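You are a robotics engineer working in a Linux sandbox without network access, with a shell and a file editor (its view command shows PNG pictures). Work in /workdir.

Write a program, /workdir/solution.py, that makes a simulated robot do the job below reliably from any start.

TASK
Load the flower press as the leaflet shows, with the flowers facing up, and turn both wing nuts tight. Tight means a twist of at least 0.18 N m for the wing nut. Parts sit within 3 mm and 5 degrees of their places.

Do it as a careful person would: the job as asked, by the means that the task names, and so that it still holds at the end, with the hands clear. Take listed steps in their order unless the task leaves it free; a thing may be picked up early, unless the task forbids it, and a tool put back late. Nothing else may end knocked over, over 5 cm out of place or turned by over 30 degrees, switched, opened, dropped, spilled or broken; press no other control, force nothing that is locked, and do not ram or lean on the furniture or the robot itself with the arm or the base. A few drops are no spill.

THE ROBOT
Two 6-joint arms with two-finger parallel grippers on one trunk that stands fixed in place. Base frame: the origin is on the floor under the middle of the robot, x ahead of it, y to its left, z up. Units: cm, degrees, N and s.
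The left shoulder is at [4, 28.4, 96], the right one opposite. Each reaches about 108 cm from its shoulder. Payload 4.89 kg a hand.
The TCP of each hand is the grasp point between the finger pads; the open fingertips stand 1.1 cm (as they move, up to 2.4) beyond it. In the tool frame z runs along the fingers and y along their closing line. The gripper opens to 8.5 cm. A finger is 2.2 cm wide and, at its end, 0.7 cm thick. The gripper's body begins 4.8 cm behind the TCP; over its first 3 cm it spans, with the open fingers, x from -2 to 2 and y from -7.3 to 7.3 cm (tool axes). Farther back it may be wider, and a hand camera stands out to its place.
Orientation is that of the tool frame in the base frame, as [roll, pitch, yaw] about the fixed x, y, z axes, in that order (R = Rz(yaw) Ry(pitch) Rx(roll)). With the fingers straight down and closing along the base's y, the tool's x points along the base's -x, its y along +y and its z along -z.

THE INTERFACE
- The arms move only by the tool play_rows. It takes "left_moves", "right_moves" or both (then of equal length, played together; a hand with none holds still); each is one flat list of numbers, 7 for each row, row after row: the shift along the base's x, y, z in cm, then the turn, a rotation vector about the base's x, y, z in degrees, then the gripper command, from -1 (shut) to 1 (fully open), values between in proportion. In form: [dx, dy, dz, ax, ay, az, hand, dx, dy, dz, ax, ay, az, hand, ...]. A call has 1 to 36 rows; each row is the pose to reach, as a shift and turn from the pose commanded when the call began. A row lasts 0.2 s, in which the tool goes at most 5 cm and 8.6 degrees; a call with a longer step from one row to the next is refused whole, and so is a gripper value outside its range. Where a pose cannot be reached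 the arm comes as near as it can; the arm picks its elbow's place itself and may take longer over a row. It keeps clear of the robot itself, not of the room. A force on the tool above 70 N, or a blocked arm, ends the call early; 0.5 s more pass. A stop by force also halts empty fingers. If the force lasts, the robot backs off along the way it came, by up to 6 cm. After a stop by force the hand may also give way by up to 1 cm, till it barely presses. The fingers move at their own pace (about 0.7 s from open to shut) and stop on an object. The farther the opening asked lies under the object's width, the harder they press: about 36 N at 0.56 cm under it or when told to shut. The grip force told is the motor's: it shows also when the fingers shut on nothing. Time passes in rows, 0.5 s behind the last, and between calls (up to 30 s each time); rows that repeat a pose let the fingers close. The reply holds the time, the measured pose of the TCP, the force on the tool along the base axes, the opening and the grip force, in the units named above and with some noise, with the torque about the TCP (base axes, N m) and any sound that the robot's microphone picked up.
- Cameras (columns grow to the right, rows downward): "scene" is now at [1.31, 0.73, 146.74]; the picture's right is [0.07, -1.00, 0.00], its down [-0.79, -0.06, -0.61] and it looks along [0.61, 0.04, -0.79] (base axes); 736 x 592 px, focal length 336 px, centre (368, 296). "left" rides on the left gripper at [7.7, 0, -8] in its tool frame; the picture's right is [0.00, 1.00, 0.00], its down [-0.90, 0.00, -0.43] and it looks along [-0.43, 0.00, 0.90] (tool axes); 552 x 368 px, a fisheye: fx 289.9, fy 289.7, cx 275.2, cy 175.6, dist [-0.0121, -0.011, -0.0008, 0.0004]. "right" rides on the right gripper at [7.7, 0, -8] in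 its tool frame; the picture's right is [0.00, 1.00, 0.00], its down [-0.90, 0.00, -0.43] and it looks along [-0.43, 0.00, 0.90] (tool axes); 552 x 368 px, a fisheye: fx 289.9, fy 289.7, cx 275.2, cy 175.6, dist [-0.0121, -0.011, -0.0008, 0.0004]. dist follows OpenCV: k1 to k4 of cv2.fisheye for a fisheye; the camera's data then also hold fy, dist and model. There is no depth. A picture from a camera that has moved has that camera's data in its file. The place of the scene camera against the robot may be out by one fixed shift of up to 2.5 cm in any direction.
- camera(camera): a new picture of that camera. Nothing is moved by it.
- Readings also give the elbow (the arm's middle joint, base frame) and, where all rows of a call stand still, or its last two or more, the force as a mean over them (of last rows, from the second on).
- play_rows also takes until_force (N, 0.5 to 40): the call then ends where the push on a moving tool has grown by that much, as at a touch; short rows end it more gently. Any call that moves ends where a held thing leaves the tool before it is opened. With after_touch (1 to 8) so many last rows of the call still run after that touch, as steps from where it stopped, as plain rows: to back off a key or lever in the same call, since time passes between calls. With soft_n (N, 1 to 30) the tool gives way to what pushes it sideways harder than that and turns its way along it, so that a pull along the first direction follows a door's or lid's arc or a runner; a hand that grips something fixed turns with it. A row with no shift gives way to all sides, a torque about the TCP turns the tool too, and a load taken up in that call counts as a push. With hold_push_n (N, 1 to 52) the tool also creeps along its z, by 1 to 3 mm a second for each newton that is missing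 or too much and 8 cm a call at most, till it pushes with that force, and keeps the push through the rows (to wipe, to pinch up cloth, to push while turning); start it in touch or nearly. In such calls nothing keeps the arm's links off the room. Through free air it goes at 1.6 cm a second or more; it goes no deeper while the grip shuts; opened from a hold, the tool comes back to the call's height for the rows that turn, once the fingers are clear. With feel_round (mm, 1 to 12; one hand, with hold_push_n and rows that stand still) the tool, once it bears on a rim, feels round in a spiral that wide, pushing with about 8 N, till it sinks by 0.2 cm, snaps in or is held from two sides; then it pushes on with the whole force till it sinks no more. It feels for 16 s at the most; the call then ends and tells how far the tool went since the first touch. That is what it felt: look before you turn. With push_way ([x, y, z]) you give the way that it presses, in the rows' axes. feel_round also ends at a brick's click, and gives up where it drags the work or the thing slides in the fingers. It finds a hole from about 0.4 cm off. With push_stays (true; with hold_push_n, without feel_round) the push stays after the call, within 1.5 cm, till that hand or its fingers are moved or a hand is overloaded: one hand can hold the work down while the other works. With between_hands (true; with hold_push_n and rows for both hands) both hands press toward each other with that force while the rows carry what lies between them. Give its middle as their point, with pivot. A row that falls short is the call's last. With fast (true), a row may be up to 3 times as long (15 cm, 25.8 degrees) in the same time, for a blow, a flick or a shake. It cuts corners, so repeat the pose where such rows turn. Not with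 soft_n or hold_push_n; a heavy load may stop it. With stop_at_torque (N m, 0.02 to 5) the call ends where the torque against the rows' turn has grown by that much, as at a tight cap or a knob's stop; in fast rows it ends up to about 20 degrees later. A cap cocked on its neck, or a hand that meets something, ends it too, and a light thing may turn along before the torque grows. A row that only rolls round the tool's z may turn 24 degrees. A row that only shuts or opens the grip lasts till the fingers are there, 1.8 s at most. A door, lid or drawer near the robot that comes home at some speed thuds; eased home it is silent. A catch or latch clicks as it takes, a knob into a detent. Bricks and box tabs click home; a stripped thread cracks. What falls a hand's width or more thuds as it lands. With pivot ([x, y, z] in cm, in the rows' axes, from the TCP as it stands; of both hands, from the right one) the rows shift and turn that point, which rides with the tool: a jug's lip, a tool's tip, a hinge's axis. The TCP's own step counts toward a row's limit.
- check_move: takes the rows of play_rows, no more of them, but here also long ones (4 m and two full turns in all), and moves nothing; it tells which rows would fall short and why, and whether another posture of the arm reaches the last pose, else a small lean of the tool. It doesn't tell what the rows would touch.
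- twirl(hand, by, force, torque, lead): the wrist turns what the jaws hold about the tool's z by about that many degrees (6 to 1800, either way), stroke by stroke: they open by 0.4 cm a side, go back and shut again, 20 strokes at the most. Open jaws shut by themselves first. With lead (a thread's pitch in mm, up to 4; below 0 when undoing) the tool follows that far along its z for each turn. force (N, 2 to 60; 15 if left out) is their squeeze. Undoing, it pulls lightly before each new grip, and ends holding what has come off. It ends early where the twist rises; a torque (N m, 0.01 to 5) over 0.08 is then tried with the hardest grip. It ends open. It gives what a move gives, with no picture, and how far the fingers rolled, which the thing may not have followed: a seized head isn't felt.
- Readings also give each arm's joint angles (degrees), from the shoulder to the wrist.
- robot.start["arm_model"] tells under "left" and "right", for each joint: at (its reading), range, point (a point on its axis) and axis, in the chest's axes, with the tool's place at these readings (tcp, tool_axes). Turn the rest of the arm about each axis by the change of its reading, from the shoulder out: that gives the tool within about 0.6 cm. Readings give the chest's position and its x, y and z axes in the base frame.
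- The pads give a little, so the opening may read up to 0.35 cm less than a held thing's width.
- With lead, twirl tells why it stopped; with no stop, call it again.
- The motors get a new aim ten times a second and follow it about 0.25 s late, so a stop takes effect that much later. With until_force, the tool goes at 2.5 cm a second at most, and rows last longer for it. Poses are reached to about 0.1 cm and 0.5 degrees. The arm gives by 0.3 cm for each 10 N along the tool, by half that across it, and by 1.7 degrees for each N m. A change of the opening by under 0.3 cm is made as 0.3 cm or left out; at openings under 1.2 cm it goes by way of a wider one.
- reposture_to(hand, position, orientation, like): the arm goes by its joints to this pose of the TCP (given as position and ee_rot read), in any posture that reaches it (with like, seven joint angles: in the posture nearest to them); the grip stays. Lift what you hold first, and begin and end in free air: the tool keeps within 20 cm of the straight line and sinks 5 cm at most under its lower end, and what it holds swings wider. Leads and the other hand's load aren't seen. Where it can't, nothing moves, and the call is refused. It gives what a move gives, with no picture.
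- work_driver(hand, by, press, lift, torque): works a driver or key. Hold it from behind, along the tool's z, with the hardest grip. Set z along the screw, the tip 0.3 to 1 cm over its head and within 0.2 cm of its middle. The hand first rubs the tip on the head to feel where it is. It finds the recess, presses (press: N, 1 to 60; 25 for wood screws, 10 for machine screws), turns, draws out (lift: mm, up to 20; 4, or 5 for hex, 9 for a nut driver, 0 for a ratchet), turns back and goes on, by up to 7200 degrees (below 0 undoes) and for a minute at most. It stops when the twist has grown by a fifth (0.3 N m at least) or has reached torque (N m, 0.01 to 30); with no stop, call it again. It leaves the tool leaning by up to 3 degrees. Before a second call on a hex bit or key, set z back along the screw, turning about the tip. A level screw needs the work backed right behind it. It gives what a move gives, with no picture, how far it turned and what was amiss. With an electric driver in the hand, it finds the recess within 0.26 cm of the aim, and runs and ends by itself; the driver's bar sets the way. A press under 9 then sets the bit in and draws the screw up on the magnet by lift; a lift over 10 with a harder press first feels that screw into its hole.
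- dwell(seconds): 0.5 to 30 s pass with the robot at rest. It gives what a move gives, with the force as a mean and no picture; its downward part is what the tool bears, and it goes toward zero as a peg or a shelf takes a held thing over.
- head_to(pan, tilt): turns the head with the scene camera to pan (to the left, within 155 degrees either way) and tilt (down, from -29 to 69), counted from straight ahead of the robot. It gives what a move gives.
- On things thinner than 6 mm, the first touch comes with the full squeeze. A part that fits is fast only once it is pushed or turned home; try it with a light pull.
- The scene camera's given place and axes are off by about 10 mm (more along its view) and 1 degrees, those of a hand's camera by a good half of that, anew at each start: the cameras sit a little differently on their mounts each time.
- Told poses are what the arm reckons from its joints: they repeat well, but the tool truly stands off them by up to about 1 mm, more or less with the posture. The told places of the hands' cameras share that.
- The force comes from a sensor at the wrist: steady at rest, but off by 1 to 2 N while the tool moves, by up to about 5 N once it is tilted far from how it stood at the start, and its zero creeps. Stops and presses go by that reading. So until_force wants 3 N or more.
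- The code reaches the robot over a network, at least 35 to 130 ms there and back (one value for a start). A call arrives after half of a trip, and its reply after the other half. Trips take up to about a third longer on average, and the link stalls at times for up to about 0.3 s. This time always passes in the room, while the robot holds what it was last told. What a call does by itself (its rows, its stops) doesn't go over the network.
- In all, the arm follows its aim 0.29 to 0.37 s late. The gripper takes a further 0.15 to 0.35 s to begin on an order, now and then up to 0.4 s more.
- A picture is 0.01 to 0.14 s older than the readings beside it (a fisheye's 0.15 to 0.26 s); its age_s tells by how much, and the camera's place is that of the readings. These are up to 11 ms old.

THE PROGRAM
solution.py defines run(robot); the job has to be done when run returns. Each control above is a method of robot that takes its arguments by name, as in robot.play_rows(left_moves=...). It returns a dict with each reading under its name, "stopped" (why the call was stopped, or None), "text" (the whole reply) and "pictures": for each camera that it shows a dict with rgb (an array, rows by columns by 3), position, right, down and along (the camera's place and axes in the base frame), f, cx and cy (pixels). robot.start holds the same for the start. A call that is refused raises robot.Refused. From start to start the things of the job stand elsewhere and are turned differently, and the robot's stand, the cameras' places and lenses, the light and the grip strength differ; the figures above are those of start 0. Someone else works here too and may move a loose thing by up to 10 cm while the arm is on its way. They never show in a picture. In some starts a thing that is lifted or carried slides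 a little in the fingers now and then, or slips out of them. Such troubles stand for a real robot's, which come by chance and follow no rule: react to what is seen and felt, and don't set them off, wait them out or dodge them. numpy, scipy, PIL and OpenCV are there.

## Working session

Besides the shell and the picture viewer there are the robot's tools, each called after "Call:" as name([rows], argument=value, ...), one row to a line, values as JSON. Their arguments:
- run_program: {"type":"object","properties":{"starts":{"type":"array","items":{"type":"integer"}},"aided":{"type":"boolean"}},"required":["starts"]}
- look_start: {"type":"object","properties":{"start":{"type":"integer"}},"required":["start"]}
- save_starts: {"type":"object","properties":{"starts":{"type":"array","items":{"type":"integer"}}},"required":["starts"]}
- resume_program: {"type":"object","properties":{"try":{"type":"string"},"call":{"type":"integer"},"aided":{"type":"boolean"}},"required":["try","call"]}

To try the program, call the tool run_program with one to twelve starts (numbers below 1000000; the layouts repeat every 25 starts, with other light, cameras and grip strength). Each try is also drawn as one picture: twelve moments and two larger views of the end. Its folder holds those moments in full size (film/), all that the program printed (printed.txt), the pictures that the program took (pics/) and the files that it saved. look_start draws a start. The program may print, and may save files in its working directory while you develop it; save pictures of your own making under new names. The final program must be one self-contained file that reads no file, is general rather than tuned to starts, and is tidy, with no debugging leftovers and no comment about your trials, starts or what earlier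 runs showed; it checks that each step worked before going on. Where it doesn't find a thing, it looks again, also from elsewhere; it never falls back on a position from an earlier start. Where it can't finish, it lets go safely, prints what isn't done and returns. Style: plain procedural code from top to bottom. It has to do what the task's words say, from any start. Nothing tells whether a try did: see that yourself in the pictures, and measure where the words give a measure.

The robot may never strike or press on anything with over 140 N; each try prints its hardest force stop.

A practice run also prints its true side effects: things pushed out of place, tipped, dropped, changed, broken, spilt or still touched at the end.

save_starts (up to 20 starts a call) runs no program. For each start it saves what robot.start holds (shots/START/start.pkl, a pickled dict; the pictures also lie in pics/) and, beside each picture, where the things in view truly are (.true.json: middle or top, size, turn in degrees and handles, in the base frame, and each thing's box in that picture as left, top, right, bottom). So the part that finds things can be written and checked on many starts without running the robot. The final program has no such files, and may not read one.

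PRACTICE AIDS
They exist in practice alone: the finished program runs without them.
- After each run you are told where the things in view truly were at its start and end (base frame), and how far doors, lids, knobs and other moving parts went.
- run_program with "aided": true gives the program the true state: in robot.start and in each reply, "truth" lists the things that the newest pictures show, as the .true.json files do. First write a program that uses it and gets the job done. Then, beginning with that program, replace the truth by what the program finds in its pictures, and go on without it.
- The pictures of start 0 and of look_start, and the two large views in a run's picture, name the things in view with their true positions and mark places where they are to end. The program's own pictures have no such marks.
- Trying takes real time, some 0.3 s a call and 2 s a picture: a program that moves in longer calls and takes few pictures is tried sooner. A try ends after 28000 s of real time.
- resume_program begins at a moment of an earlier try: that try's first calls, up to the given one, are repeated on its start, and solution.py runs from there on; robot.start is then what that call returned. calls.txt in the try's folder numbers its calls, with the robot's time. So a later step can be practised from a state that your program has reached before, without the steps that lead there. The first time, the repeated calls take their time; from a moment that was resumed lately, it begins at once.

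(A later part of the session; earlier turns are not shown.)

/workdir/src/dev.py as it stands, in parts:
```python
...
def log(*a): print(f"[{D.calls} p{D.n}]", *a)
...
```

Call:
run_program(starts=[236,237,238,239,240,241,242,243,244,245,246,247], aided=true)

```text
start 236: the program ran to its end; ended at 796 s after 257 calls; force stops 0; side effects: none; picture: runs/042_start236/film.png
truly, at the start (base frame, cm): press base middle [72.1, 25.5, 78.2], turned -45.0 degrees; pink flower blotter middle [46.9, 37.8, 76.2], turned -45.0 degrees; plain blotter middle [52.9, 43.7, 76.2], turned -45.0 degrees; blue flower blotter middle [90.4, 6.2, 76.2], turned -45.0 degrees; plain blotter middle [41.0, 31.8, 76.2], turned -45.0 degrees; yellow flower blotter middle [58.8, 49.6, 76.3], turned -45.0 degrees; plain blotter middle [96.3, 12.2, 76.3], turned -45.0 degrees; press plate middle [84.4, 0.3, 76.6], turned -45.0 degrees; washer middle [76.0, -2.5, 75.9], turned -45.0 degrees; washer middle [81.7, -8.1, 75.9], turned -45.0 degrees; wing nut middle [65.0, 16.0, 75.7], turned -17.0 degrees; wing nut middle [68.4, 19.0, 75.8], turned 45.0 degrees; flower pressing board middle [68.6, 21.9, 75.1], turned -45.0 degrees; grey silicone mat middle [76.4, 26.6, 74.1], turned -135.0 degrees
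truly, at the end (base frame, cm): press base middle [75.3, 22.6, 78.2], turned -44.0 degrees; pink flower blotter middle [47.0, 37.8, 76.2], turned 135.0 degrees; plain blotter middle [55.7, 40.4, 76.2], turned -44.0 degrees; blue flower blotter middle [94.0, 3.8, 76.2], turned -44.0 degrees; plain blotter middle [44.1, 28.3, 76.2], turned -44.0 degrees; yellow flower blotter middle [61.5, 46.5, 76.3], turned -44.0 degrees; plain blotter middle [99.8, 9.8, 76.3], turned -44.0 degrees; press plate middle [88.2, -2.3, 76.6], turned -44.0 degrees; wing nut middle [68.2, 13.1, 75.7], turned -16.0 degrees; wing nut middle [71.6, 15.9, 75.7], turned 46.0 degrees; flower pressing board middle [71.9, 19.0, 75.1], turned -44.0 degrees; grey silicone mat middle [76.4, 26.6, 74.1], turned -135.0 degrees; cling film box middle [71.3, 77.7, 93.2], turned -135.0 degrees; baking paper roll middle [75.7, 75.0, 88.7], turned -135.0 degrees; stencil wallet middle [81.0, 67.6, 90.7], turned -135.0 degrees

start 237: the program ran to its end; ended at 493 s after 184 calls; force stops 0; side effects: none; picture: runs/042_start237/film.png
truly, at the start (base frame, cm): press base middle [69.4, 12.8, 78.2], turned -20.0 degrees; pink flower blotter middle [43.4, 20.1, 76.2], turned -45.0 degrees; plain blotter middle [49.3, 26.0, 76.2], turned -45.0 degrees; blue flower blotter middle [86.8, -11.4, 76.2], turned -45.0 degrees; plain blotter middle [37.5, 14.1, 76.2], turned -45.0 degrees; yellow flower blotter middle [55.3, 32.0, 76.3], turned -45.0 degrees; plain blotter middle [92.8, -5.5, 76.3], turned -45.0 degrees; press plate middle [80.9, -17.4, 76.6], turned -45.0 degrees; washer middle [72.5, -20.1, 75.9], turned -45.0 degrees; washer middle [78.1, -25.8, 75.9], turned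 -45.0 degrees; wing nut middle [69.3, -3.9, 75.8], turned -89.0 degrees; wing nut middle [59.8, 6.0, 75.8], turned -9.0 degrees; stencil wallet middle [77.4, 49.9, 90.7], turned -135.0 degrees; grey silicone mat middle [72.9, 8.9, 74.1], turned -135.0 degrees; flower press leaflet middle [91.5, 19.4, 87.4], turned -45.0 degrees; flower pressing board middle [65.1, 4.3, 75.1], turned -45.0 degrees
truly, at the end (base frame, cm): press base middle [69.3, 12.6, 78.2], turned -21.0 degrees; pink flower blotter middle [69.3, 12.6, 77.1], turned -22.0 degrees; plain blotter middle [69.3, 12.6, 77.5], turned -22.0 degrees; blue flower blotter middle [72.8, 27.7, 74.4], turned -54.0 degrees; plain blotter middle [37.4, 14.1, 76.2], turned -45.0 degrees; yellow flower blotter middle [55.2, 31.9, 76.3], turned -44.0 degrees; plain blotter middle [92.7, -5.5, 76.3], turned -45.0 degrees; press plate middle [80.9, -17.4, 76.6], turned -45.0 degrees; washer middle [72.4, -20.2, 75.9], turned -45.0 degrees; washer middle [78.1, -25.8, 75.9], turned -45.0 degrees; wing nut middle [69.3, -4.2, 75.7], turned -88.0 degrees; wing nut middle [59.5, 6.0, 75.7], turned -9.0 degrees; stencil wallet middle [77.5, 49.9, 90.7], turned -135.0 degrees; flower press leaflet middle [93.1, 20.1, 87.4], turned -55.0 degrees; olive craft mat middle [85.7, 35.2, 74.0], turned -135.0 degrees; baking paper roll middle [72.2, 57.3, 88.8], turned -135.0 degrees

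start 238: the program ran to its end; ended at 1770 s after 719 calls; force stops 0; side effects: none; picture: runs/042_start238/film.png
truly, at the start (base frame, cm): press base middle [75.9, 0.9, 78.2], turned 101.0 degrees; pink flower blotter middle [46.9, 16.6, 76.2], turned -45.0 degrees; plain blotter middle [52.9, 22.5, 76.2], turned -45.0 degrees; blue flower blotter middle [90.4, -15.0, 76.2], turned -45.0 degrees; plain blotter middle [41.0, 10.6, 76.2], turned -45.0 degrees; yellow flower blotter middle [58.8, 28.4, 76.3], turned -45.0 degrees; plain blotter middle [96.3, -9.0, 76.3], turned -45.0 degrees; press plate middle [84.4, -20.9, 76.6], turned -45.0 degrees; washer middle [76.0, -23.7, 75.9], turned -45.0 degrees; washer middle [81.7, -29.3, 75.9], turned -45.0 degrees; wing nut middle [68.5, -8.2, 75.7], turned -59.0 degrees; wing nut middle [62.7, -5.9, 75.7], turned -72.0 degrees; flower pressing board middle [68.6, 0.7, 75.1], turned -45.0 degrees; grey silicone mat middle [76.4, 5.4, 74.1], turned -135.0 degrees; stencil wallet middle [81.0, 46.4, 90.7], turned -135.0 degrees; flower press leaflet middle [95.1, 15.9, 87.4], turned -45.0 degrees
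truly, at the end (base frame, cm): press base middle [76.0, 0.9, 78.2], turned 101.0 degrees; pink flower blotter middle [76.0, 0.9, 77.0], turned -79.0 degrees; plain blotter middle [76.0, 0.8, 77.4], turned -79.0 degrees; blue flower blotter middle [75.9, 0.8, 77.8], turned -79.0 degrees; plain blotter middle [76.0, 0.9, 78.2], turned -79.0 degrees; yellow flower blotter middle [75.9, 0.9, 78.6], turned -79.0 degrees; plain blotter middle [76.1, 0.8, 79.0], turned -79.0 degrees; press plate middle [76.0, 0.8, 79.8], turned -79.0 degrees; washer middle [76.0, -23.7, 75.9], turned -45.0 degrees; washer middle [81.7, -29.3, 75.9], turned -45.0 degrees; wing nut middle [69.3, 6.0, 76.2], turned 13.0 degrees; flower pressing board middle [68.6, 0.7, 75.1], turned -45.0 degrees; grey silicone mat middle [76.4, 5.4, 74.1], turned -135.0 degrees; flower press leaflet middle [95.1, 15.9, 87.4], turned -45.0 degrees; olive craft mat middle [89.3, 31.7, 74.0], turned -135.0 degrees

start 239: the program ran to its end; ended at 1544 s after 643 calls; force stops 0; side effects: none; picture: runs/042_start239/film.png
truly, at the start (base frame, cm): press base middle [66.3, -33.0, 78.2], turned -91.0 degrees; pink flower blotter middle [49.9, -6.5, 76.2], turned -90.0 degrees; plain blotter middle [58.3, -6.5, 76.2], turned -90.0 degrees; blue flower blotter middle [58.3, -59.5, 76.2], turned -90.0 degrees; plain blotter middle [41.5, -6.5, 76.2], turned -90.0 degrees; yellow flower blotter middle [66.7, -6.5, 76.3], turned -90.0 degrees; plain blotter middle [66.7, -59.5, 76.3], turned -90.0 degrees; press plate middle [49.9, -59.5, 76.6], turned -90.0 degrees; washer middle [42.0, -55.5, 75.9], turned -90.0 degrees; washer middle [42.0, -63.5, 75.9], turned -90.0 degrees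; wing nut middle [56.5, -41.8, 75.8], turned -171.0 degrees; wing nut middle [55.5, -27.9, 75.8], turned -118.0 degrees; flower pressing board middle [54.0, -33.0, 75.1], turned -90.0 degrees; grey silicone mat middle [62.8, -35.2, 74.1], turned 180.0 degrees
truly, at the end (base frame, cm): press base middle [66.3, -33.0, 78.2], turned -91.0 degrees; pink flower blotter middle [66.3, -33.0, 77.1], turned -91.0 degrees; plain blotter middle [66.3, -33.0, 78.2], turned -91.0 degrees; blue flower blotter middle [66.2, -33.1, 77.8], turned -91.0 degrees; plain blotter middle [66.3, -33.0, 77.4], turned -91.0 degrees; yellow flower blotter middle [66.3, -33.0, 78.6], turned -91.0 degrees; plain blotter middle [66.3, -33.0, 79.0], turned -91.0 degrees; press plate middle [66.3, -33.1, 79.8], turned -91.0 degrees; washer middle [42.0, -55.5, 75.9], turned -90.0 degrees; wing nut middle [72.2, -27.6, 75.3], turned -19.0 degrees; wing nut middle [73.8, -32.2, 74.8], turned 74.0 degrees; olive craft mat middle [90.5, -25.8, 74.0], turned -180.0 degrees; grey silicone mat middle [62.9, -35.3, 74.1], turned 180.0 degrees; flower press leaflet middle [84.7, -42.0, 87.4], turned -93.0 degrees; flower pressing board middle [54.0, -33.0, 75.1], turned -90.0 degrees; stencil wallet middle [95.1, -9.5, 90.7], turned -180.0 degrees

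start 240: the program ran to its end; ended at 707 s after 234 calls; force stops 0; side effects: none; picture: runs/042_start240/film.png
truly, at the start (base frame, cm): press base middle [64.9, 14.1, 78.2], turned 57.0 degrees; pink flower blotter middle [43.4, 20.1, 76.2], turned -45.0 degrees; plain blotter middle [49.4, 26.0, 76.2], turned -45.0 degrees; blue flower blotter middle [86.8, -11.5, 76.2], turned -45.0 degrees; plain blotter middle [37.5, 14.1, 76.2], turned -45.0 degrees; yellow flower blotter middle [55.3, 32.0, 76.3], turned -45.0 degrees; plain blotter middle [92.8, -5.5, 76.3], turned -45.0 degrees; press plate middle [80.9, -17.4, 76.6], turned -45.0 degrees; washer middle [72.5, -20.2, 75.9], turned -45.0 degrees; washer middle [78.1, -25.8, 75.9], turned -45.0 degrees; wing nut middle [65.8, -0.7, 75.8], turned 59.0 degrees; wing nut middle [64.8, -7.0, 75.7], turned -99.0 degrees; grey silicone mat middle [72.9, 8.9, 74.1], turned -135.0 degrees; flower pressing board middle [65.1, 4.2, 75.1], turned -45.0 degrees; flower press leaflet middle [91.6, 19.4, 87.4], turned -45.0 degrees; stencil wallet middle [77.5, 49.9, 90.7], turned -135.0 degrees
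truly, at the end (base frame, cm): press base middle [64.9, 14.1, 78.2], turned 57.0 degrees; pink flower blotter middle [64.9, 14.1, 77.0], turned -124.0 degrees; plain blotter middle [64.9, 14.2, 78.2], turned -123.0 degrees; blue flower blotter middle [65.0, 14.1, 77.8], turned -124.0 degrees; plain blotter middle [65.0, 14.2, 77.4], turned -123.0 degrees; yellow flower blotter middle [72.2, 11.9, 76.2], turned -116.0 degrees; plain blotter middle [92.8, -5.5, 76.3], turned -45.0 degrees; press plate middle [80.9, -17.4, 76.6], turned -45.0 degrees; washer middle [72.5, -20.2, 75.9], turned -45.0 degrees; washer middle [78.1, -25.8, 75.9], turned -45.0 degrees; wing nut middle [65.7, -0.9, 75.7], turned 59.0 degrees; wing nut middle [64.7, -7.2, 75.7], turned -99.0 degrees; grey silicone mat middle [72.9, 8.9, 74.1], turned -135.0 degrees; flower pressing board middle [65.1, 4.2, 75.1], turned -45.0 degrees; flower press leaflet middle [91.6, 19.4, 87.4], turned -45.0 degrees; olive craft mat middle [85.7, 35.2, 74.0], turned -135.0 degrees

start 241: the program ran to its end; ended at 613 s after 229 calls; force stops 0; side effects: none; picture: runs/042_start241/film.png
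truly, at the start (base frame, cm): press base middle [54.7, -32.6, 78.2], turned -14.0 degrees; pink flower blotter middle [44.9, -11.5, 76.2], turned -90.0 degrees; plain blotter middle [53.3, -11.5, 76.2], turned -90.0 degrees; blue flower blotter middle [53.3, -64.5, 76.2], turned -90.0 degrees; plain blotter middle [36.5, -11.5, 76.2], turned -90.0 degrees; yellow flower blotter middle [61.7, -11.5, 76.3], turned -90.0 degrees; plain blotter middle [61.7, -64.5, 76.3], turned -90.0 degrees; press plate middle [44.9, -64.5, 76.6], turned -90.0 degrees; washer middle [37.0, -60.5, 75.9], turned -90.0 degrees; washer middle [37.0, -68.5, 75.9], turned -90.0 degrees; wing nut middle [51.2, -42.7, 75.8], turned -163.0 degrees; wing nut middle [43.9, -44.6, 75.7], turned -128.0 degrees; large blue mat middle [40.5, -91.0, 74.0], turned 174.0 degrees; cling film box middle [90.4, -0.5, 93.2], turned -180.0 degrees; stencil wallet middle [90.0, -14.5, 90.7], turned -180.0 degrees; baking paper roll middle [91.5, -5.5, 88.8], turned -180.0 degrees
truly, at the end (base frame, cm): press base middle [54.7, -32.6, 78.2], turned -14.0 degrees; pink flower blotter middle [54.8, -32.7, 77.0], turned -14.0 degrees; plain blotter middle [53.3, -11.5, 76.2], turned -90.0 degrees; blue flower blotter middle [44.9, -11.6, 76.2], turned 90.0 degrees; plain blotter middle [54.7, -32.6, 77.4], turned -14.0 degrees; yellow flower blotter middle [61.7, -11.5, 76.3], turned -90.0 degrees; plain blotter middle [61.7, -64.5, 76.3], turned -90.0 degrees; press plate middle [44.9, -64.5, 76.6], turned -90.0 degrees; washer middle [37.0, -60.5, 75.9], turned -90.0 degrees; washer middle [37.0, -68.5, 75.9], turned -90.0 degrees; wing nut middle [51.0, -42.8, 75.7], turned -163.0 degrees; wing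 nut middle [43.8, -44.8, 75.7], turned -127.0 degrees; flower pressing board middle [49.0, -38.0, 75.1], turned -90.0 degrees; grey silicone mat middle [57.8, -40.3, 74.1], turned 180.0 degrees

start 242: the program ran to its end; ended at 1113 s after 280 calls; force stops 0; side effects: none; picture: runs/042_start242/film.png
truly, at the start (base frame, cm): press base middle [50.2, -33.5, 78.2], turned 36.0 degrees; pink flower blotter middle [39.9, -11.5, 76.2], turned -90.0 degrees; plain blotter middle [48.3, -11.5, 76.2], turned -90.0 degrees; blue flower blotter middle [48.3, -64.5, 76.2], turned -90.0 degrees; plain blotter middle [31.5, -11.5, 76.2], turned -90.0 degrees; yellow flower blotter middle [56.7, -11.5, 76.3], turned -90.0 degrees; plain blotter middle [56.7, -64.5, 76.3], turned -90.0 degrees; press plate middle [39.9, -64.5, 76.6], turned -90.0 degrees; washer middle [32.0, -60.5, 75.9], turned -90.0 degrees; washer middle [32.0, -68.5, 75.9], turned -90.0 degrees; wing nut middle [36.5, -33.0, 75.9], turned -90.0 degrees; wing nut middle [42.5, -46.1, 75.8], turned 39.0 degrees; large blue mat middle [35.5, -91.0, 74.0], turned 174.0 degrees; cling film box middle [85.4, -0.5, 93.2], turned 180.0 degrees; stencil wallet middle [85.0, -14.5, 90.7], turned 180.0 degrees; baking paper roll middle [86.5, -5.5, 88.8], turned 180.0 degrees
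truly, at the end (base frame, cm): press base middle [50.2, -33.6, 78.2], turned 36.0 degrees; pink flower blotter middle [50.2, -33.5, 77.0], turned -144.0 degrees; plain blotter middle [50.2, -33.6, 77.4], turned -144.0 degrees; blue flower blotter middle [50.2, -33.6, 77.8], turned -144.0 degrees; plain blotter middle [31.5, -11.5, 76.2], turned -90.0 degrees; yellow flower blotter middle [56.6, -11.1, 76.3], turned -92.0 degrees; plain blotter middle [50.2, -33.6, 78.2], turned -144.0 degrees; press plate middle [37.9, -28.7, 75.6], turned -153.0 degrees; washer middle [32.0, -60.5, 75.9], turned -90.0 degrees; washer middle [32.0, -68.5, 75.9], turned -90.0 degrees; wing nut middle [30.5, -36.5, 75.9], turned -76.0 degrees; wing nut middle [42.3, -46.2, 75.7], turned 39.0 degrees; flower pressing board middle [44.0, -38.0, 75.1], turned -90.0 degrees; grey silicone mat middle [52.8, -40.3, 74.1], turned 180.0 degrees; flower press leaflet middle [73.5, -46.0, 87.4], turned -90.0 degrees; olive craft mat middle [80.5, -30.8, 74.0], turned 180.0 degrees

start 243: the program ran to its end; ended at 1185 s after 336 calls; force stops 0; side effects: none; picture: runs/042_start243/film.png
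truly, at the start (base frame, cm): press base middle [49.0, -38.0, 78.2], turned -90.0 degrees; pink flower blotter middle [39.9, -11.5, 76.2], turned -90.0 degrees; plain blotter middle [48.3, -11.5, 76.2], turned -90.0 degrees; blue flower blotter middle [48.3, -64.5, 76.2], turned -90.0 degrees; plain blotter middle [31.5, -11.5, 76.2], turned -90.0 degrees; yellow flower blotter middle [56.7, -11.5, 76.3], turned -90.0 degrees; plain blotter middle [56.7, -64.5, 76.3], turned -90.0 degrees; press plate middle [39.9, -64.5, 76.6], turned -90.0 degrees; washer middle [32.0, -60.5, 75.9], turned -90.0 degrees; washer middle [32.0, -68.5, 75.9], turned -90.0 degrees; wing nut middle [35.8, -39.1, 75.7], turned -2.0 degrees; wing nut middle [40.5, -33.6, 75.8], turned 28.0 degrees; flower pressing board middle [44.0, -38.0, 75.1], turned -90.0 degrees; grey silicone mat middle [52.8, -40.2, 74.1], turned 180.0 degrees; flower press leaflet middle [73.5, -46.0, 87.4], turned -90.0 degrees; cling film box middle [85.4, -0.5, 93.2], turned -180.0 degrees
truly, at the end (base frame, cm): press base middle [49.2, -38.0, 78.2], turned -89.0 degrees; pink flower blotter middle [49.2, -38.1, 77.0], turned -89.0 degrees; plain blotter middle [49.2, -38.1, 77.4], turned -89.0 degrees; blue flower blotter middle [49.2, -38.0, 77.8], turned -89.0 degrees; plain blotter middle [31.5, -11.5, 76.2], turned -90.0 degrees; yellow flower blotter middle [56.7, -11.5, 76.3], turned -90.0 degrees; plain blotter middle [49.3, -38.1, 78.2], turned -90.0 degrees; press plate middle [42.7, -40.5, 76.5], turned -89.0 degrees; washer middle [32.0, -60.5, 75.9], turned -90.0 degrees; washer middle [32.0, -68.5, 75.9], turned -90.0 degrees; wing nut middle [33.3, -38.4, 75.7], turned -48.0 degrees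; wing nut middle [34.3, -32.0, 75.7], turned 84.0 degrees; flower pressing board middle [44.0, -38.0, 75.1], turned -90.0 degrees; grey silicone mat middle [52.8, -40.3, 74.1], turned 180.0 degrees; flower press leaflet middle [73.5, -46.0, 87.4], turned -90.0 degrees; olive craft mat middle [80.5, -30.8, 74.0], turned -180.0 degrees

start 244: the program ran to its end; ended at 1306 s after 536 calls; force stops 0; side effects: none; picture: runs/042_start244/film.png
truly, at the start (base frame, cm): press base middle [51.9, -39.2, 78.2], turned 142.0 degrees; pink flower blotter middle [39.9, -6.5, 76.2], turned -90.0 degrees; plain blotter middle [48.3, -6.5, 76.2], turned -90.0 degrees; blue flower blotter middle [48.3, -59.5, 76.2], turned -90.0 degrees; plain blotter middle [31.5, -6.5, 76.2], turned -90.0 degrees; yellow flower blotter middle [56.7, -6.5, 76.3], turned -90.0 degrees; plain blotter middle [56.7, -59.5, 76.3], turned -90.0 degrees; press plate middle [39.9, -59.5, 76.6], turned -90.0 degrees; washer middle [32.0, -55.5, 75.9], turned -90.0 degrees; washer middle [32.0, -63.5, 75.9], turned -90.0 degrees; wing nut middle [35.9, -31.4, 75.7], turned -177.0 degrees; wing nut middle [42.1, -25.7, 75.8], turned -45.0 degrees; large blue mat middle [35.5, -86.0, 74.0], turned 174.0 degrees; cling film box middle [85.4, 4.5, 93.2], turned -180.0 degrees; stencil wallet middle [85.0, -9.5, 90.7], turned -180.0 degrees; grey woven basket middle [91.2, 0.7, 85.8], turned -180.0 degrees
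truly, at the end (base frame, cm): press base middle [52.0, -39.2, 78.2], turned 142.0 degrees; pink flower blotter middle [52.0, -39.2, 77.0], turned -38.0 degrees; plain blotter middle [52.1, -39.2, 77.4], turned -38.0 degrees; blue flower blotter middle [52.0, -39.3, 77.8], turned -38.0 degrees; plain blotter middle [52.0, -39.2, 78.2], turned -38.0 degrees; yellow flower blotter middle [52.0, -39.3, 78.6], turned -37.0 degrees; plain blotter middle [52.0, -39.2, 79.0], turned -38.0 degrees; press plate middle [52.0, -39.3, 79.8], turned -38.0 degrees; washer middle [32.0, -55.5, 75.9], turned -90.0 degrees; washer middle [32.0, -63.5, 75.9], turned -90.0 degrees; wing nut middle [43.2, -31.1, 76.0], turned 150.0 degrees; wing nut middle [44.1, -23.9, 76.0], turned 178.0 degrees; flower pressing board middle [44.0, -33.0, 75.1], turned -90.0 degrees; grey silicone mat middle [52.9, -35.2, 74.1], turned -180.0 degrees; flower press leaflet middle [73.5, -41.0, 87.4], turned -90.0 degrees; olive craft mat middle [80.5, -25.7, 74.0], turned -180.0 degrees

start 245: the program ran to its end; ended at 1356 s after 273 calls; force stops 0; side effects: fp lid was dropped, not set down; picture: runs/042_start245/film.png
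truly, at the start (base frame, cm): press base middle [68.6, 7.8, 78.2], turned -45.0 degrees; pink flower blotter middle [43.4, 20.1, 76.2], turned -45.0 degrees; plain blotter middle [49.3, 26.0, 76.2], turned -45.0 degrees; blue flower blotter middle [86.8, -11.4, 76.2], turned -45.0 degrees; plain blotter middle [37.5, 14.2, 76.2], turned -45.0 degrees; yellow flower blotter middle [55.3, 32.0, 76.3], turned -45.0 degrees; plain blotter middle [92.8, -5.5, 76.3], turned -45.0 degrees; press plate middle [80.9, -17.4, 76.6], turned -45.0 degrees; washer middle [72.5, -20.1, 75.9], turned -45.0 degrees; washer middle [78.1, -25.8, 75.9], turned -45.0 degrees; wing nut middle [56.2, 2.5, 75.9], turned -45.0 degrees; wing nut middle [61.9, 0.1, 75.7], turned 136.0 degrees; flower pressing board middle [65.1, 4.3, 75.1], turned -45.0 degrees; grey silicone mat middle [72.9, 8.9, 74.1], turned -135.0 degrees; flower press leaflet middle [91.5, 19.4, 87.4], turned -45.0 degrees; stencil wallet middle [77.4, 49.9, 90.7], turned -135.0 degrees
truly, at the end (base frame, cm): press base middle [68.6, 7.8, 78.2], turned -45.0 degrees; pink flower blotter middle [43.1, 20.7, 76.2], turned -45.0 degrees; plain blotter middle [49.3, 26.0, 76.2], turned -45.0 degrees; blue flower blotter middle [86.8, -11.4, 76.2], turned -45.0 degrees; plain blotter middle [37.5, 14.2, 76.2], turned -45.0 degrees; yellow flower blotter middle [55.3, 32.0, 76.3], turned -45.0 degrees; plain blotter middle [92.8, -5.5, 76.3], turned -45.0 degrees; press plate middle [68.9, 4.1, 77.4], turned 38.0 degrees; washer middle [72.5, -20.1, 75.9], turned -45.0 degrees; washer middle [78.1, -25.8, 75.9], turned -45.0 degrees; wing nut middle [77.7, -16.4, 75.7], turned 78.0 degrees; flower pressing board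 middle [65.0, 4.3, 75.1], turned -45.0 degrees; grey silicone mat middle [72.9, 8.9, 74.1], turned -135.0 degrees

start 246: the program ran to its end; ended at 834 s after 268 calls; force stops 0; side effects: none; picture: runs/042_start246/film.png
truly, at the start (base frame, cm): press base middle [64.2, 12.3, 78.2], turned -138.0 degrees; pink flower blotter middle [47.0, 16.5, 76.2], turned -45.0 degrees; plain blotter middle [52.9, 22.5, 76.2], turned -45.0 degrees; blue flower blotter middle [90.4, -15.0, 76.2], turned -45.0 degrees; plain blotter middle [41.0, 10.6, 76.2], turned -45.0 degrees; yellow flower blotter middle [58.8, 28.4, 76.3], turned -45.0 degrees; plain blotter middle [96.3, -9.1, 76.3], turned -45.0 degrees; press plate middle [84.4, -20.9, 76.6], turned -45.0 degrees; washer middle [76.0, -23.7, 75.9], turned -45.0 degrees; washer middle [81.7, -29.3, 75.9], turned -45.0 degrees; wing nut middle [69.7, -6.4, 75.7], turned -1.0 degrees; wing nut middle [67.1, 0.4, 75.8], turned -118.0 degrees; flower pressing board middle [68.6, 0.7, 75.1], turned -45.0 degrees; stencil wallet middle [81.0, 46.3, 90.7], turned -135.0 degrees; grey silicone mat middle [76.4, 5.4, 74.1], turned -135.0 degrees; cling film box middle [71.3, 56.5, 93.2], turned -135.0 degrees
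truly, at the end (base frame, cm): press base middle [58.0, 13.8, 78.2], turned -133.0 degrees; pink flower blotter middle [43.4, 13.4, 76.3], turned -45.0 degrees; plain blotter middle [46.1, 23.6, 76.2], turned -38.0 degrees; blue flower blotter middle [85.8, -11.6, 76.2], turned -41.0 degrees; plain blotter middle [34.9, 13.3, 76.1], turned -41.0 degrees; yellow flower blotter middle [51.3, 29.5, 76.2], turned -41.0 degrees; plain blotter middle [91.3, -5.3, 76.3], turned -41.0 degrees; press plate middle [80.2, -18.0, 76.6], turned -41.0 degrees; washer middle [72.0, -21.3, 75.9], turned -41.0 degrees; washer middle [78.1, -26.5, 75.9], turned -41.0 degrees; wing nut middle [64.3, -4.5, 75.7], turned 3.0 degrees; wing nut middle [61.3, 2.0, 75.7], turned -114.0 degrees; flower pressing board middle [63.0, 2.6, 75.1], turned -41.0 degrees; grey silicone mat middle [76.4, 5.4, 74.1], turned -135.0 degrees; olive craft mat middle [89.3, 31.6, 74.0], turned -135.0 degrees

start 247: the program ran to its end; ended at 1123 s after 429 calls; force stops 0; side effects: none; picture: runs/042_start247/film.png
truly, at the start (base frame, cm): press base middle [81.7, 1.1, 78.2], turned 124.0 degrees; pink flower blotter middle [50.5, 13.0, 76.2], turned -45.0 degrees; plain blotter middle [56.4, 19.0, 76.2], turned -45.0 degrees; blue flower blotter middle [93.9, -18.5, 76.2], turned -45.0 degrees; plain blotter middle [44.5, 7.1, 76.2], turned -45.0 degrees; yellow flower blotter middle [62.4, 24.9, 76.3], turned -45.0 degrees; plain blotter middle [99.8, -12.6, 76.3], turned -45.0 degrees; press plate middle [88.0, -24.5, 76.6], turned -45.0 degrees; washer middle [79.6, -27.2, 75.9], turned -45.0 degrees; washer middle [85.2, -32.9, 75.9], turned -45.0 degrees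; wing nut middle [74.8, -9.4, 75.8], turned -98.0 degrees; wing nut middle [68.5, 2.6, 75.8], turned 131.0 degrees; flower pressing board middle [72.1, -2.8, 75.1], turned -45.0 degrees; grey silicone mat middle [80.0, 1.9, 74.1], turned -135.0 degrees
truly, at the end (base frame, cm): press base middle [83.4, -2.8, 78.2], turned 116.0 degrees; pink flower blotter middle [83.5, -2.8, 77.0], turned -64.0 degrees; plain blotter middle [61.2, 18.7, 76.2], turned -54.0 degrees; blue flower blotter middle [94.8, -3.5, 75.1], turned -62.0 degrees; plain blotter middle [83.5, -2.8, 77.4], turned -64.0 degrees; yellow flower blotter middle [67.9, 23.7, 76.3], turned -54.0 degrees; plain blotter middle [99.1, -18.9, 76.2], turned -55.0 degrees; press plate middle [85.8, -29.0, 76.6], turned -54.0 degrees; washer middle [77.1, -30.4, 75.9], turned -54.0 degrees; washer middle [81.8, -36.9, 75.8], turned -54.0 degrees; wing nut middle [74.7, -12.0, 75.6], turned -100.0 degrees; wing nut middle [70.4, 0.8, 75.7], turned 121.0 degrees; flower press leaflet middle [100.2, 12.3, 87.4], turned -52.0 degrees; grey silicone mat middle [80.0, 1.8, 74.1], turned -135.0 degrees; flower pressing board middle [73.4, -5.2, 75.1], turned -54.0 degrees; large blue mat middle [116.1, -20.0, 74.0], turned -138.0 degrees
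```

```bash
cd /workdir; for s in 236 237 238 239 240 241 242 243 244 245 246 247; do echo "== $s $(grep -h 'MODE\|CYCLE\|END' runs/042_start$s/log.txt | sed 's/\[.*\] //; s/CYCLE //' | tr '\n' ' ')"; done; f(){ awk '/MODE/{p=1} p' runs/042_start$1/log.txt | grep -v "find_small\|recovered\|spot_card [a-z]* False\|fit_base\|check_grip" | cut -c1-150; }; f 236 | head -50;
```

```text
== 236 MODE f 1 6 4 END 0 
== 237 MODE l 1 END 14 
== 238 MODE n 4 6 5 4 2 END 10 
== 239 MODE n 2 4 4 5 6 END 9 
== 240 MODE l 1 END 14 
== 241 MODE f 1 2 2 END 0 
== 242 MODE l 1 3 END 14 
== 243 MODE l 1 11 END 14 
== 244 MODE n 2 4 2 END 14 
== 245 MODE f END 14 
== 246 MODE f 1 5 END 14 
== 247 MODE l 1 3 7 3 END 14 
[48 p20] MODE f
[51 p21] sight_card left pink True [47.04, 37.76, 75.93] y-45.37 t0.0 T[46.9, 37.8, 76.2] y-45.0 t0
[57 p21] take left pink w5.4 f21.9 tilt 0 q[-12.0, 12.0, 0.0, 136.0, 147.0, 90.0, 123.0]
Trying again: flipped on purpose
[78 p22] CYCLE 1
[82 p23] spot_card pink True [47.07, 37.83, 75.81] y133.89 t0.0 T[47.0, 37.9, 76.2] y134.0 t180
[86 p23] shove pink to [49.15, 35.67, 75.81] y133.89 t0.0
[86 p23] load_layer pink -> False at 296.5
[89 p24] spot_card pink True [48.78, 36.22, 75.91] y133.88 t0.0 T[48.7, 36.2, 76.2] y134.0 t180
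[94 p24] shove pink to [50.86, 34.06, 75.91] y133.88 t0.0
[94 p24] load_layer pink -> False at 329.4
[97 p25] spot_card pink True [51.74, 32.97, 75.87] y134.32 t3.9 T[51.7, 33.0, 76.2] y135.0 t180
[101 p25] shove pink to [53.84, 30.82, 75.87] y134.32 t3.9
[101 p25] load_layer pink -> False at 356.6
[103 p26] spot_card pink True [52.89, 31.95, 75.92] y134.22 t5.3 T[52.8, 32.0, 76.2] y135.0 t175
[108 p26] shove pink to [54.99, 29.8, 75.92] y134.22 t5.3
[108 p26] load_layer pink -> False at 381.8
[111 p27] spot_card pink True [52.94, 31.91, 75.84] y133.48 t0.0 T[52.8, 32.0, 76.2] y134.0 t177
[114 p28] sight_card left pink True OVER [52.89, 31.93, 75.93] y133.87 t0.0 T[52.8, 32.0, 76.2] y134.0 t177
[120 p28] take left pink w5.4 f21.3 tilt 0 q[-3.0, 18.0, 0.0, 125.0, 144.0, 90.0, 131.0]
[139 p29] load_layer pink -> False at 469.9
[143 p30] spot_card pink True [47.26, 37.72, 75.79] y-46.16 t0.0 T[47.2, 37.7, 76.2] y-46.0 t0
[145 p31] sight_card left pink True [47.25, 37.73, 75.97] y-46.14 t0.0 T[47.2, 37.7, 76.2] y-46.0 t0
[151 p31] take left pink w5.4 f21.4 tilt 0 q[-12.0, 12.0, 0.0, 135.0, 147.0, 90.0, 122.0]
Trying again: flipped on purpose
[171 p32] CYCLE 6
[175 p33] spot_card pink True [47.19, 37.8, 75.76] y134.08 t0.0 T[47.1, 37.8, 76.2] y135.0 t180
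[179 p33] shove pink to [49.27, 35.65, 75.76] y134.08 t0.0
[179 p33] load_layer pink -> False at 581.7
[182 p34] spot_card pink True [49.81, 35.28, 75.85] y134.20 t0.0 T[49.7, 35.3, 76.2] y135.0 t180
[187 p34] shove pink to [51.9, 33.13, 75.85] y134.20 t0.0
[187 p34] load_layer pink -> False at 614.8
[190 p35] spot_card pink True [52.78, 31.98, 75.79] y134.24 t3.4 T[52.8, 32.0, 76.2] y135.0 t180
[193 p36] sight_card left pink True OVER [52.83, 31.99, 75.84] y134.16 t0.0 T[52.8, 32.0, 76.2] y135.0 t180
[200 p36] take left pink w5.4 f21.1 tilt 0 q[-3.0, 19.0, 0.0, 125.0, 144.0, 90.0, 131.0]
[220 p37] load_layer pink -> False at 705.5
[224 p38] spot_card pink True [47.17, 37.75, 75.91] y-45.96 t0.0 T[47.1, 37.8, 76.2] y-45.0 t0
[226 p39] sight_card left pink True [47.18, 37.76, 75.86] y-45.95 t0.0 T[47.1, 37.8, 76.2] y-45.0 t0
[232 p39] take left pink w5.4 f21.7 tilt 0 q[-12.0, 12.0, 0.0, 135.0, 147.0, 90.0, 122.0]
Trying again: flipped on purpose
[257 p40] CYCLE 4
[257 p40] END 0
[257 p40] real time 1785 cpu 117
```

```bash
cd /workdir && cat > lf.sh <<'E'
#!/bin/bash
# lf.sh run start lines : tail of compact log
awk '/MODE/{p=1} p' runs/$1_start$2/log.txt | grep -v "find_small\|recovered\|spot_card [a-z]* False\|fit_base\|check_grip\|-> False at\|nut_in_hand" | sed 's/; the commanded pose is now the measured one//; s/np.float64//g' | awk -v n=${3:-30} -v k=${4:-1} '/DROP|flipped/{c++; at[c]=NR} {l[NR]=$0} END{for(i=at[c-k+1];i<at[c-k+1]+n&&i<=NR;i++)print l[i]}' | cut -c1-140
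E
chmod +x lf.sh; for s in 237 240 242 243 247; do echo == $s; ./lf.sh 042 $s 15; done
```

```text
== 237
[97 p29] DROP blue [2.49, 6.24, 5.66] y-13.38 t0.0
Trying again: dropped on purpose
[103 p29] CYCLE 1
[105 p30] spot_card blue True [74.02, 18.04, 76.36] y-33.47 t27.1 T[74.1, 18.0, 76.7] y-34.0 t26
[110 p30] shove blue to [75.68, 20.54, 76.36] y-33.47 t27.1
[112 p31] spot_card blue True [74.3, 18.07, 76.03] y-30.87 t18.3 T[74.3, 18.1, 76.4] y-31.0 t17
[116 p31] shove blue to [76.87, 16.53, 76.03] y-30.87 t18.3
[122 p34] spot_card blue True [78.18, 15.47, 75.87] y-39.12 t39.8 T[78.2, 15.6, 76.2] y-39.0 t39
[126 p34] shove blue to [75.86, 17.36, 75.87] y-39.12 t39.8
[128 p35] spot_card blue True [75.47, 19.53, 75.46] y-41.75 t33.1 T[75.5, 19.6, 75.8] y-42.0 t32
[132 p35] shove blue to [73.24, 21.53, 75.46] y-41.75 t33.1
[134 p36] spot_card blue True [73.11, 22.7, 74.54] y-44.79 t13.4 T[73.1, 22.7, 74.9] y-45.0 t12
[138 p36] shove blue to [75.22, 24.83, 74.54] y-44.79 t13.4
[140 p37] spot_card blue True [75.15, 24.42, 74.2] y-54.51 t8.4 T[75.2, 24.5, 74.4] y-55.0 t0
[144 p37] shove blue to [73.41, 26.86, 74.2] y-54.51 t8.4
== 240
[139 p37] DROP yellow [-1.65, 5.82, 4.2] y15.63 t0.0
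Trying again: dropped on purpose
[145 p37] CYCLE 1
[147 p38] spot_card yellow True [72.0, 12.13, 76.08] y-115.26 t16.5 T[72.0, 12.1, 76.3] y-115.0 t15
[151 p38] shove yellow to [74.71, 10.85, 76.08] y-115.26 t16.5
[153 p39] spot_card yellow True [71.96, 12.07, 75.99] y-115.25 t16.1 T[72.0, 12.1, 76.3] y-115.0 t14
[157 p39] shove yellow to [74.67, 10.79, 75.99] y-115.25 t16.1
[159 p40] spot_card yellow True [71.93, 11.98, 76.0] y-115.15 t15.9 T[72.0, 12.0, 76.3] y-115.0 t14
[163 p40] shove yellow to [74.65, 10.71, 76.0] y-115.15 t15.9
[165 p41] spot_card yellow True [71.9, 11.91, 75.92] y-115.21 t15.1 T[72.0, 12.0, 76.3] y-115.0 t14
[169 p41] shove yellow to [74.61, 10.63, 75.92] y-115.21 t15.1
[171 p42] spot_card yellow True [71.9, 11.88, 75.85] y-115.42 t14.2 T[72.0, 11.9, 76.3] y-115.0 t14
[175 p42] shove yellow to [74.61, 10.59, 75.85] y-115.42 t14.2
[177 p43] spot_card yellow True [71.89, 11.82, 75.92] y-115.54 t14.7 T[72.0, 11.8, 76.3] y-115.0 t14
[181 p43] shove yellow to [74.6, 10.53, 75.92] y-115.54 t14.7
== 242
[174 p41] DROP plate [-1.76, -4.54, 3.71] y-2.56 t0.0
Trying again: dropped on purpose
[180 p41] CYCLE 3
[182 p42] spot_card plate True [48.76, -28.67, 76.55] y-146.25 t42.2 T[48.5, -28.3, 77.2] y-146.0 t40
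[186 p42] shove plate to [47.09, -26.17, 76.55] y-146.25 t42.2
[188 p43] spot_card plate True [48.78, -28.67, 76.47] y-146.39 t40.6 T[48.5, -28.3, 77.2] y-146.0 t40
[192 p43] shove plate to [47.12, -26.17, 76.47] y-146.39 t40.6
[194 p44] spot_card plate True [48.67, -28.62, 76.48] y-145.75 t38.8 T[48.5, -28.3, 77.2] y-146.0 t39
[198 p44] shove plate to [46.98, -26.14, 76.48] y-145.75 t38.8
[200 p45] spot_card plate True [48.65, -28.48, 76.35] y-145.03 t24.6 T[48.5, -28.2, 76.8] y-144.0 t27
[204 p45] shove plate to [46.2, -30.2, 76.35] y-145.03 t24.6
[206 p46] spot_card plate True [44.33, -30.11, 75.69] y-144.87 t12.3 T[44.3, -30.0, 76.6] y-144.0 t21
[210 p46] shove plate to [42.6, -27.65, 75.69] y-144.87 t12.3
[212 p47] spot_card plate True [44.37, -30.2, 75.8] y-144.80 t17.9 T[44.3, -30.0, 76.6] y-144.0 t21
[216 p47] shove plate to [42.64, -27.75, 75.8] y-144.80 t17.9
== 243
[232 p50] DROP plate [-1.76, -4.54, 3.71] y-2.56 t0.0
Trying again: dropped on purpose
[238 p50] CYCLE 11
[240 p51] spot_card plate True [43.93, -36.0, 76.2] y-89.28 t27.5 T[43.7, -36.0, 76.8] y-89.0 t27
[244 p51] shove plate to [40.93, -36.03, 76.2] y-89.28 t27.5
[246 p52] spot_card plate True [43.91, -36.0, 76.27] y-89.33 t26.3 T[43.7, -36.0, 76.8] y-89.0 t27
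[250 p52] shove plate to [40.91, -36.04, 76.27] y-89.33 t26.3
[252 p53] spot_card plate True [43.94, -35.98, 76.15] y-89.28 t27.6 T[43.7, -36.0, 76.8] y-89.0 t27
[256 p53] shove plate to [40.94, -36.02, 76.15] y-89.28 t27.6
[260 p55] spot_card plate True [43.97, -35.98, 76.18] y-89.26 t27.4 T[43.7, -36.0, 76.8] y-89.0 t27
[265 p55] shove plate to [40.97, -36.02, 76.18] y-89.26 t27.4
[267 p56] spot_card plate True [43.93, -36.02, 76.2] y-89.08 t26.6 T[43.7, -36.0, 76.8] y-89.0 t27
[271 p56] shove plate to [40.93, -36.07, 76.2] y-89.08 t26.6
[273 p57] spot_card plate True [43.94, -35.97, 76.13] y-89.33 t27.8 T[43.7, -36.0, 76.8] y-89.0 t27
[278 p57] shove plate to [40.94, -36.0, 76.13] y-89.33 t27.8
== 247
[315 p64] DROP blue [-4.54, 5.79, 4.97] y-8.94 t0.0
Trying again: dropped on purpose
[321 p64] CYCLE 3
[323 p65] spot_card blue True [83.24, 7.94, 76.2] y-56.23 t27.4 T[83.4, 8.0, 76.5] y-56.0 t26
[327 p65] shove blue to [85.73, 9.61, 76.2] y-56.23 t27.4
[329 p66] spot_card blue True [83.27, 7.97, 76.12] y-56.23 t26.2 T[83.4, 8.0, 76.4] y-56.0 t26
[333 p66] shove blue to [85.76, 9.64, 76.12] y-56.23 t26.2
[335 p67] spot_card blue True [83.25, 7.97, 76.09] y-56.25 t26.2 T[83.4, 8.0, 76.4] y-56.0 t26
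[339 p67] shove blue to [84.92, 5.48, 76.09] y-56.25 t26.2
[341 p68] spot_card blue True [86.93, 7.03, 74.68] y-48.85 t14.8 T[86.9, 7.1, 75.2] y-49.0 t14
[345 p68] shove blue to [88.91, 4.77, 74.68] y-48.85 t14.8
[347 p69] spot_card blue True [90.33, 4.04, 74.73] y-49.27 t14.1 T[90.4, 4.1, 75.1] y-49.0 t13
[351 p69] shove blue to [92.29, 1.77, 74.73] y-49.27 t14.1
[353 p70] spot_card blue True [93.18, 0.7, 74.79] y-53.87 t10.5 T[93.2, 0.7, 75.1] y-53.0 t11
[357 p70] shove blue to [94.95, -1.73, 74.79] y-53.87 t10.5
```

```bash
cd /workdir && ./lf.sh 042 247 42 4 | grep -v "purpose\|CYCLE"; echo; ./lf.sh 042 242 10 2| grep -v "purpose\|CYCLE"; echo;  ./lf.sh 042 243 34 2| grep -v "purpose\|CYCLE"
```

```text
[140 p46] DROP blue [11.41, 3.13, 5.38] y71.11 t0.0
[148 p47] spot_card blue True [90.91, -6.78, 77.06] y30.84 t14.1 T[90.9, -6.9, 77.3] y31.0 t13
[150 p48] sight_card right blue True [90.84, -6.78, 77.22] y30.83 t14.5 T[90.9, -6.9, 77.3] y31.0 t13
[159 p48] take right blue w5.36 f22.0 tilt 9 q[14.0, 74.0, 0.0, 21.0, 104.0, 87.0, -16.0]
[170 p49] sight_card left blue False [50.36, 13.06, 75.95] y134.18 t0.0 T[50.4, 13.0, 76.2] y135.0 t0
[172 p50] sight_card left blue True [50.34, 13.06, 75.97] y134.19 t0.0 T[50.4, 13.0, 76.2] y135.0 t0
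[178 p50] take left blue w5.39 f24.2 tilt 0 q[19.0, 24.0, 0.0, 116.0, 140.0, 90.0, 153.0]
[179 p50] DROP blue [-5.65, -4.54, 5.22] y179.52 t0.0
[188 p51] spot_card blue True [74.62, 3.26, 76.38] y123.13 t31.9 T[74.5, 3.2, 76.7] y124.0 t31
[190 p52] sight_card left blue True [74.59, 3.23, 76.43] y123.23 t31.7 T[74.5, 3.2, 76.7] y124.0 t31
Trying again: the fingers did not get hold of the blue
[201 p53] sight_card left blue True [74.85, 3.32, 76.48] y123.26 t33.5 T[74.8, 3.3, 76.8] y124.0 t33
Trying again: the fingers did not get hold of the blue
[217 p53] shove blue to [72.34, 1.67, 76.48] y123.26 t33.5
[220 p54] spot_card blue True [70.91, 1.56, 75.77] y117.24 t18.8 T[71.0, 1.6, 76.1] y118.0 t161
[222 p55] sight_card left blue True OVER [70.91, 1.6, 75.84] y117.52 t19.6 T[71.0, 1.6, 76.1] y118.0 t161
[229 p55] take left blue w5.24 f24.1 tilt 1 q[18.0, 42.0, 0.0, 84.0, 125.0, 89.0, -44.0]
[238 p56] sight_card left blue False OVER [50.58, 13.16, 75.94] y-46.29 t0.0 T[50.6, 13.2, 76.2] y-46.0 t180
[240 p57] sight_card left blue True OVER [50.55, 13.15, 75.96] y-46.33 t0.0 T[50.6, 13.2, 76.2] y-46.0 t180
[247 p57] take left blue w5.39 f24.9 tilt 0 q[18.0, 22.0, 0.0, 119.0, 141.0, 90.0, -28.0]
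[267 p59] spot_card blue True [93.88, -18.6, 76.09] y134.22 t0.0 T[93.9, -18.7, 76.2] y135.0 t0
[269 p60] sight_card right blue True [93.89, -18.55, 76.09] y134.44 t0.0 T[93.9, -18.7, 76.2] y135.0 t0
[276 p60] take right blue w5.39 f24.1 tilt 8 q[9.0, 68.0, 0.0, 34.0, 106.0, 96.0, 54.0]
[277 p60] DROP blue [11.8, -2.41, 5.93] y-92.56 t0.0
[285 p61] spot_card blue True [86.36, -9.94, 76.88] y-149.68 t22.5 T[86.3, -10.1, 77.0] y-150.0 t21
[287 p62] sight_card right blue True [86.31, -9.88, 76.93] y-149.96 t22.3 T[86.3, -10.1, 77.0] y-150.0 t21
[294 p62] take right blue w5.15 f20.8 tilt 5 q[13.0, 60.0, 0.0, 48.0, 103.0, 92.0, -17.0]
[303 p63] sight_card left blue False [50.41, 12.93, 75.97] y-44.77 t0.0 T[50.5, 12.9, 76.2] y-44.0 t0
[305 p64] sight_card left blue True [50.41, 12.91, 75.94] y-44.78 t0.0 T[50.5, 12.9, 76.2] y-44.0 t0
[314 p64] take left blue w5.39 f23.7 tilt 0 q[18.0, 22.0, 0.0, 119.0, 141.0, 90.0, -27.0]
[315 p64] DROP blue [-4.54, 5.79, 4.97] y-8.94 t0.0
[323 p65] spot_card blue True [83.24, 7.94, 76.2] y-56.23 t27.4 T[83.4, 8.0, 76.5] y-56.0 t26
[327 p65] shove blue to [85.73, 9.61, 76.2] y-56.23 t27.4
[329 p66] spot_card blue True [83.27, 7.97, 76.12] y-56.23 t26.2 T[83.4, 8.0, 76.4] y-56.0 t26

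[139 p37] DROP plate [3.83, -5.89, 5.16] y-9.35 t0.0
[147 p38] spot_card plate True [41.5, -28.14, 75.65] y-163.41 t22.6 T[41.4, -28.0, 76.5] y-163.0 t20
[149 p39] sight_card right plate True [41.45, -28.21, 75.8] y-163.53 t20.9 T[41.4, -28.0, 76.5] y-163.0 t20
[157 p39] take right plate w5.44 f24.2 tilt 10 q[1.0, 9.0, 0.0, 136.0, 136.0, 91.0, -16.0]
[165 p40] sight_card right plate False [48.44, -11.58, 75.86] y-90.53 t0.0 T[48.5, -11.6, 76.6] y-90.0 t0
[167 p41] sight_card right plate True [48.43, -11.59, 75.89] y-90.59 t0.0 T[48.5, -11.6, 76.6] y-90.0 t0
[173 p41] take right plate w5.41 f31.5 tilt 0 q[22.0, 22.0, 0.0, 118.0, 140.0, 90.0, 112.0]
[174 p41] DROP plate [-1.76, -4.54, 3.71] y-2.56 t0.0

[145 p37] DROP plate [3.83, -5.89, 5.16] y-9.35 t0.0
[153 p38] spot_card plate True [42.64, -41.64, 76.04] y-96.11 t19.3 T[42.5, -41.6, 76.7] y-96.0 t17
[158 p38] shove plate to [39.65, -41.32, 76.04] y-96.11 t19.3
[160 p39] spot_card plate True [42.5, -41.65, 76.13] y-95.79 t13.8 T[42.5, -41.6, 76.7] y-96.0 t17
[164 p39] shove plate to [39.52, -41.34, 76.13] y-95.79 t13.8
[167 p40] spot_card plate True [42.63, -41.61, 76.08] y-95.88 t19.2 T[42.5, -41.6, 76.7] y-96.0 t17
[172 p40] shove plate to [39.65, -41.31, 76.08] y-95.88 t19.2
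[175 p41] spot_card plate True [42.64, -41.6, 76.09] y-95.94 t19.4 T[42.5, -41.6, 76.7] y-96.0 t17
[179 p41] shove plate to [39.65, -41.29, 76.09] y-95.94 t19.4
[183 p43] spot_card plate True [42.6, -41.63, 76.03] y-95.94 t16.1 T[42.5, -41.6, 76.7] y-96.0 t17
[187 p43] shove plate to [39.62, -41.32, 76.03] y-95.94 t16.1
[189 p44] spot_card plate True [42.65, -41.6, 76.03] y-96.06 t16.8 T[42.5, -41.6, 76.7] y-96.0 t17
[193 p44] shove plate to [39.66, -41.28, 76.03] y-96.06 t16.8
[195 p45] spot_card plate True [42.52, -41.62, 76.02] y-95.57 t16.8 T[42.5, -41.6, 76.7] y-96.0 t17
[200 p45] shove plate to [39.54, -41.33, 76.02] y-95.57 t16.8
[202 p46] spot_card plate True [42.55, -41.64, 75.92] y-96.10 t15.0 T[42.5, -41.6, 76.7] y-96.0 t17
[206 p46] shove plate to [39.56, -41.32, 75.92] y-96.10 t15.0
[208 p47] spot_card plate True [42.56, -41.61, 75.97] y-95.83 t17.9 T[42.5, -41.6, 76.7] y-96.0 t17
[212 p47] shove plate to [42.86, -38.63, 75.97] y-95.83 t17.9
[214 p48] spot_card plate True [40.03, -36.98, 75.05] y-93.87 t0.0 T[40.1, -36.9, 75.6] y-94.0 t0
[218 p48] shove plate to [37.03, -36.78, 75.05] y-93.87 t0.0
[220 p49] spot_card plate True [37.48, -36.73, 74.95] y-95.75 t0.0 T[37.6, -36.7, 75.6] y-96.0 t0
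[222 p50] sight_card right plate True [37.54, -36.74, 75.14] y-95.78 t0.0 T[37.6, -36.7, 75.6] y-96.0 t0
[231 p50] take right plate w5.41 f34.4 tilt 0 q[-13.0, -1.0, 0.0, 150.0, 149.0, 90.0, 83.0]
[232 p50] DROP plate [-1.76, -4.54, 3.71] y-2.56 t0.0
[240 p51] spot_card plate True [43.93, -36.0, 76.2] y-89.28 t27.5 T[43.7, -36.0, 76.8] y-89.0 t27
[244 p51] shove plate to [40.93, -36.03, 76.2] y-89.28 t27.5
[246 p52] spot_card plate True [43.91, -36.0, 76.27] y-89.33 t26.3 T[43.7, -36.0, 76.8] y-89.0 t27
[250 p52] shove plate to [40.91, -36.04, 76.27] y-89.33 t26.3
[252 p53] spot_card plate True [43.94, -35.98, 76.15] y-89.28 t27.6 T[43.7, -36.0, 76.8] y-89.0 t27
```

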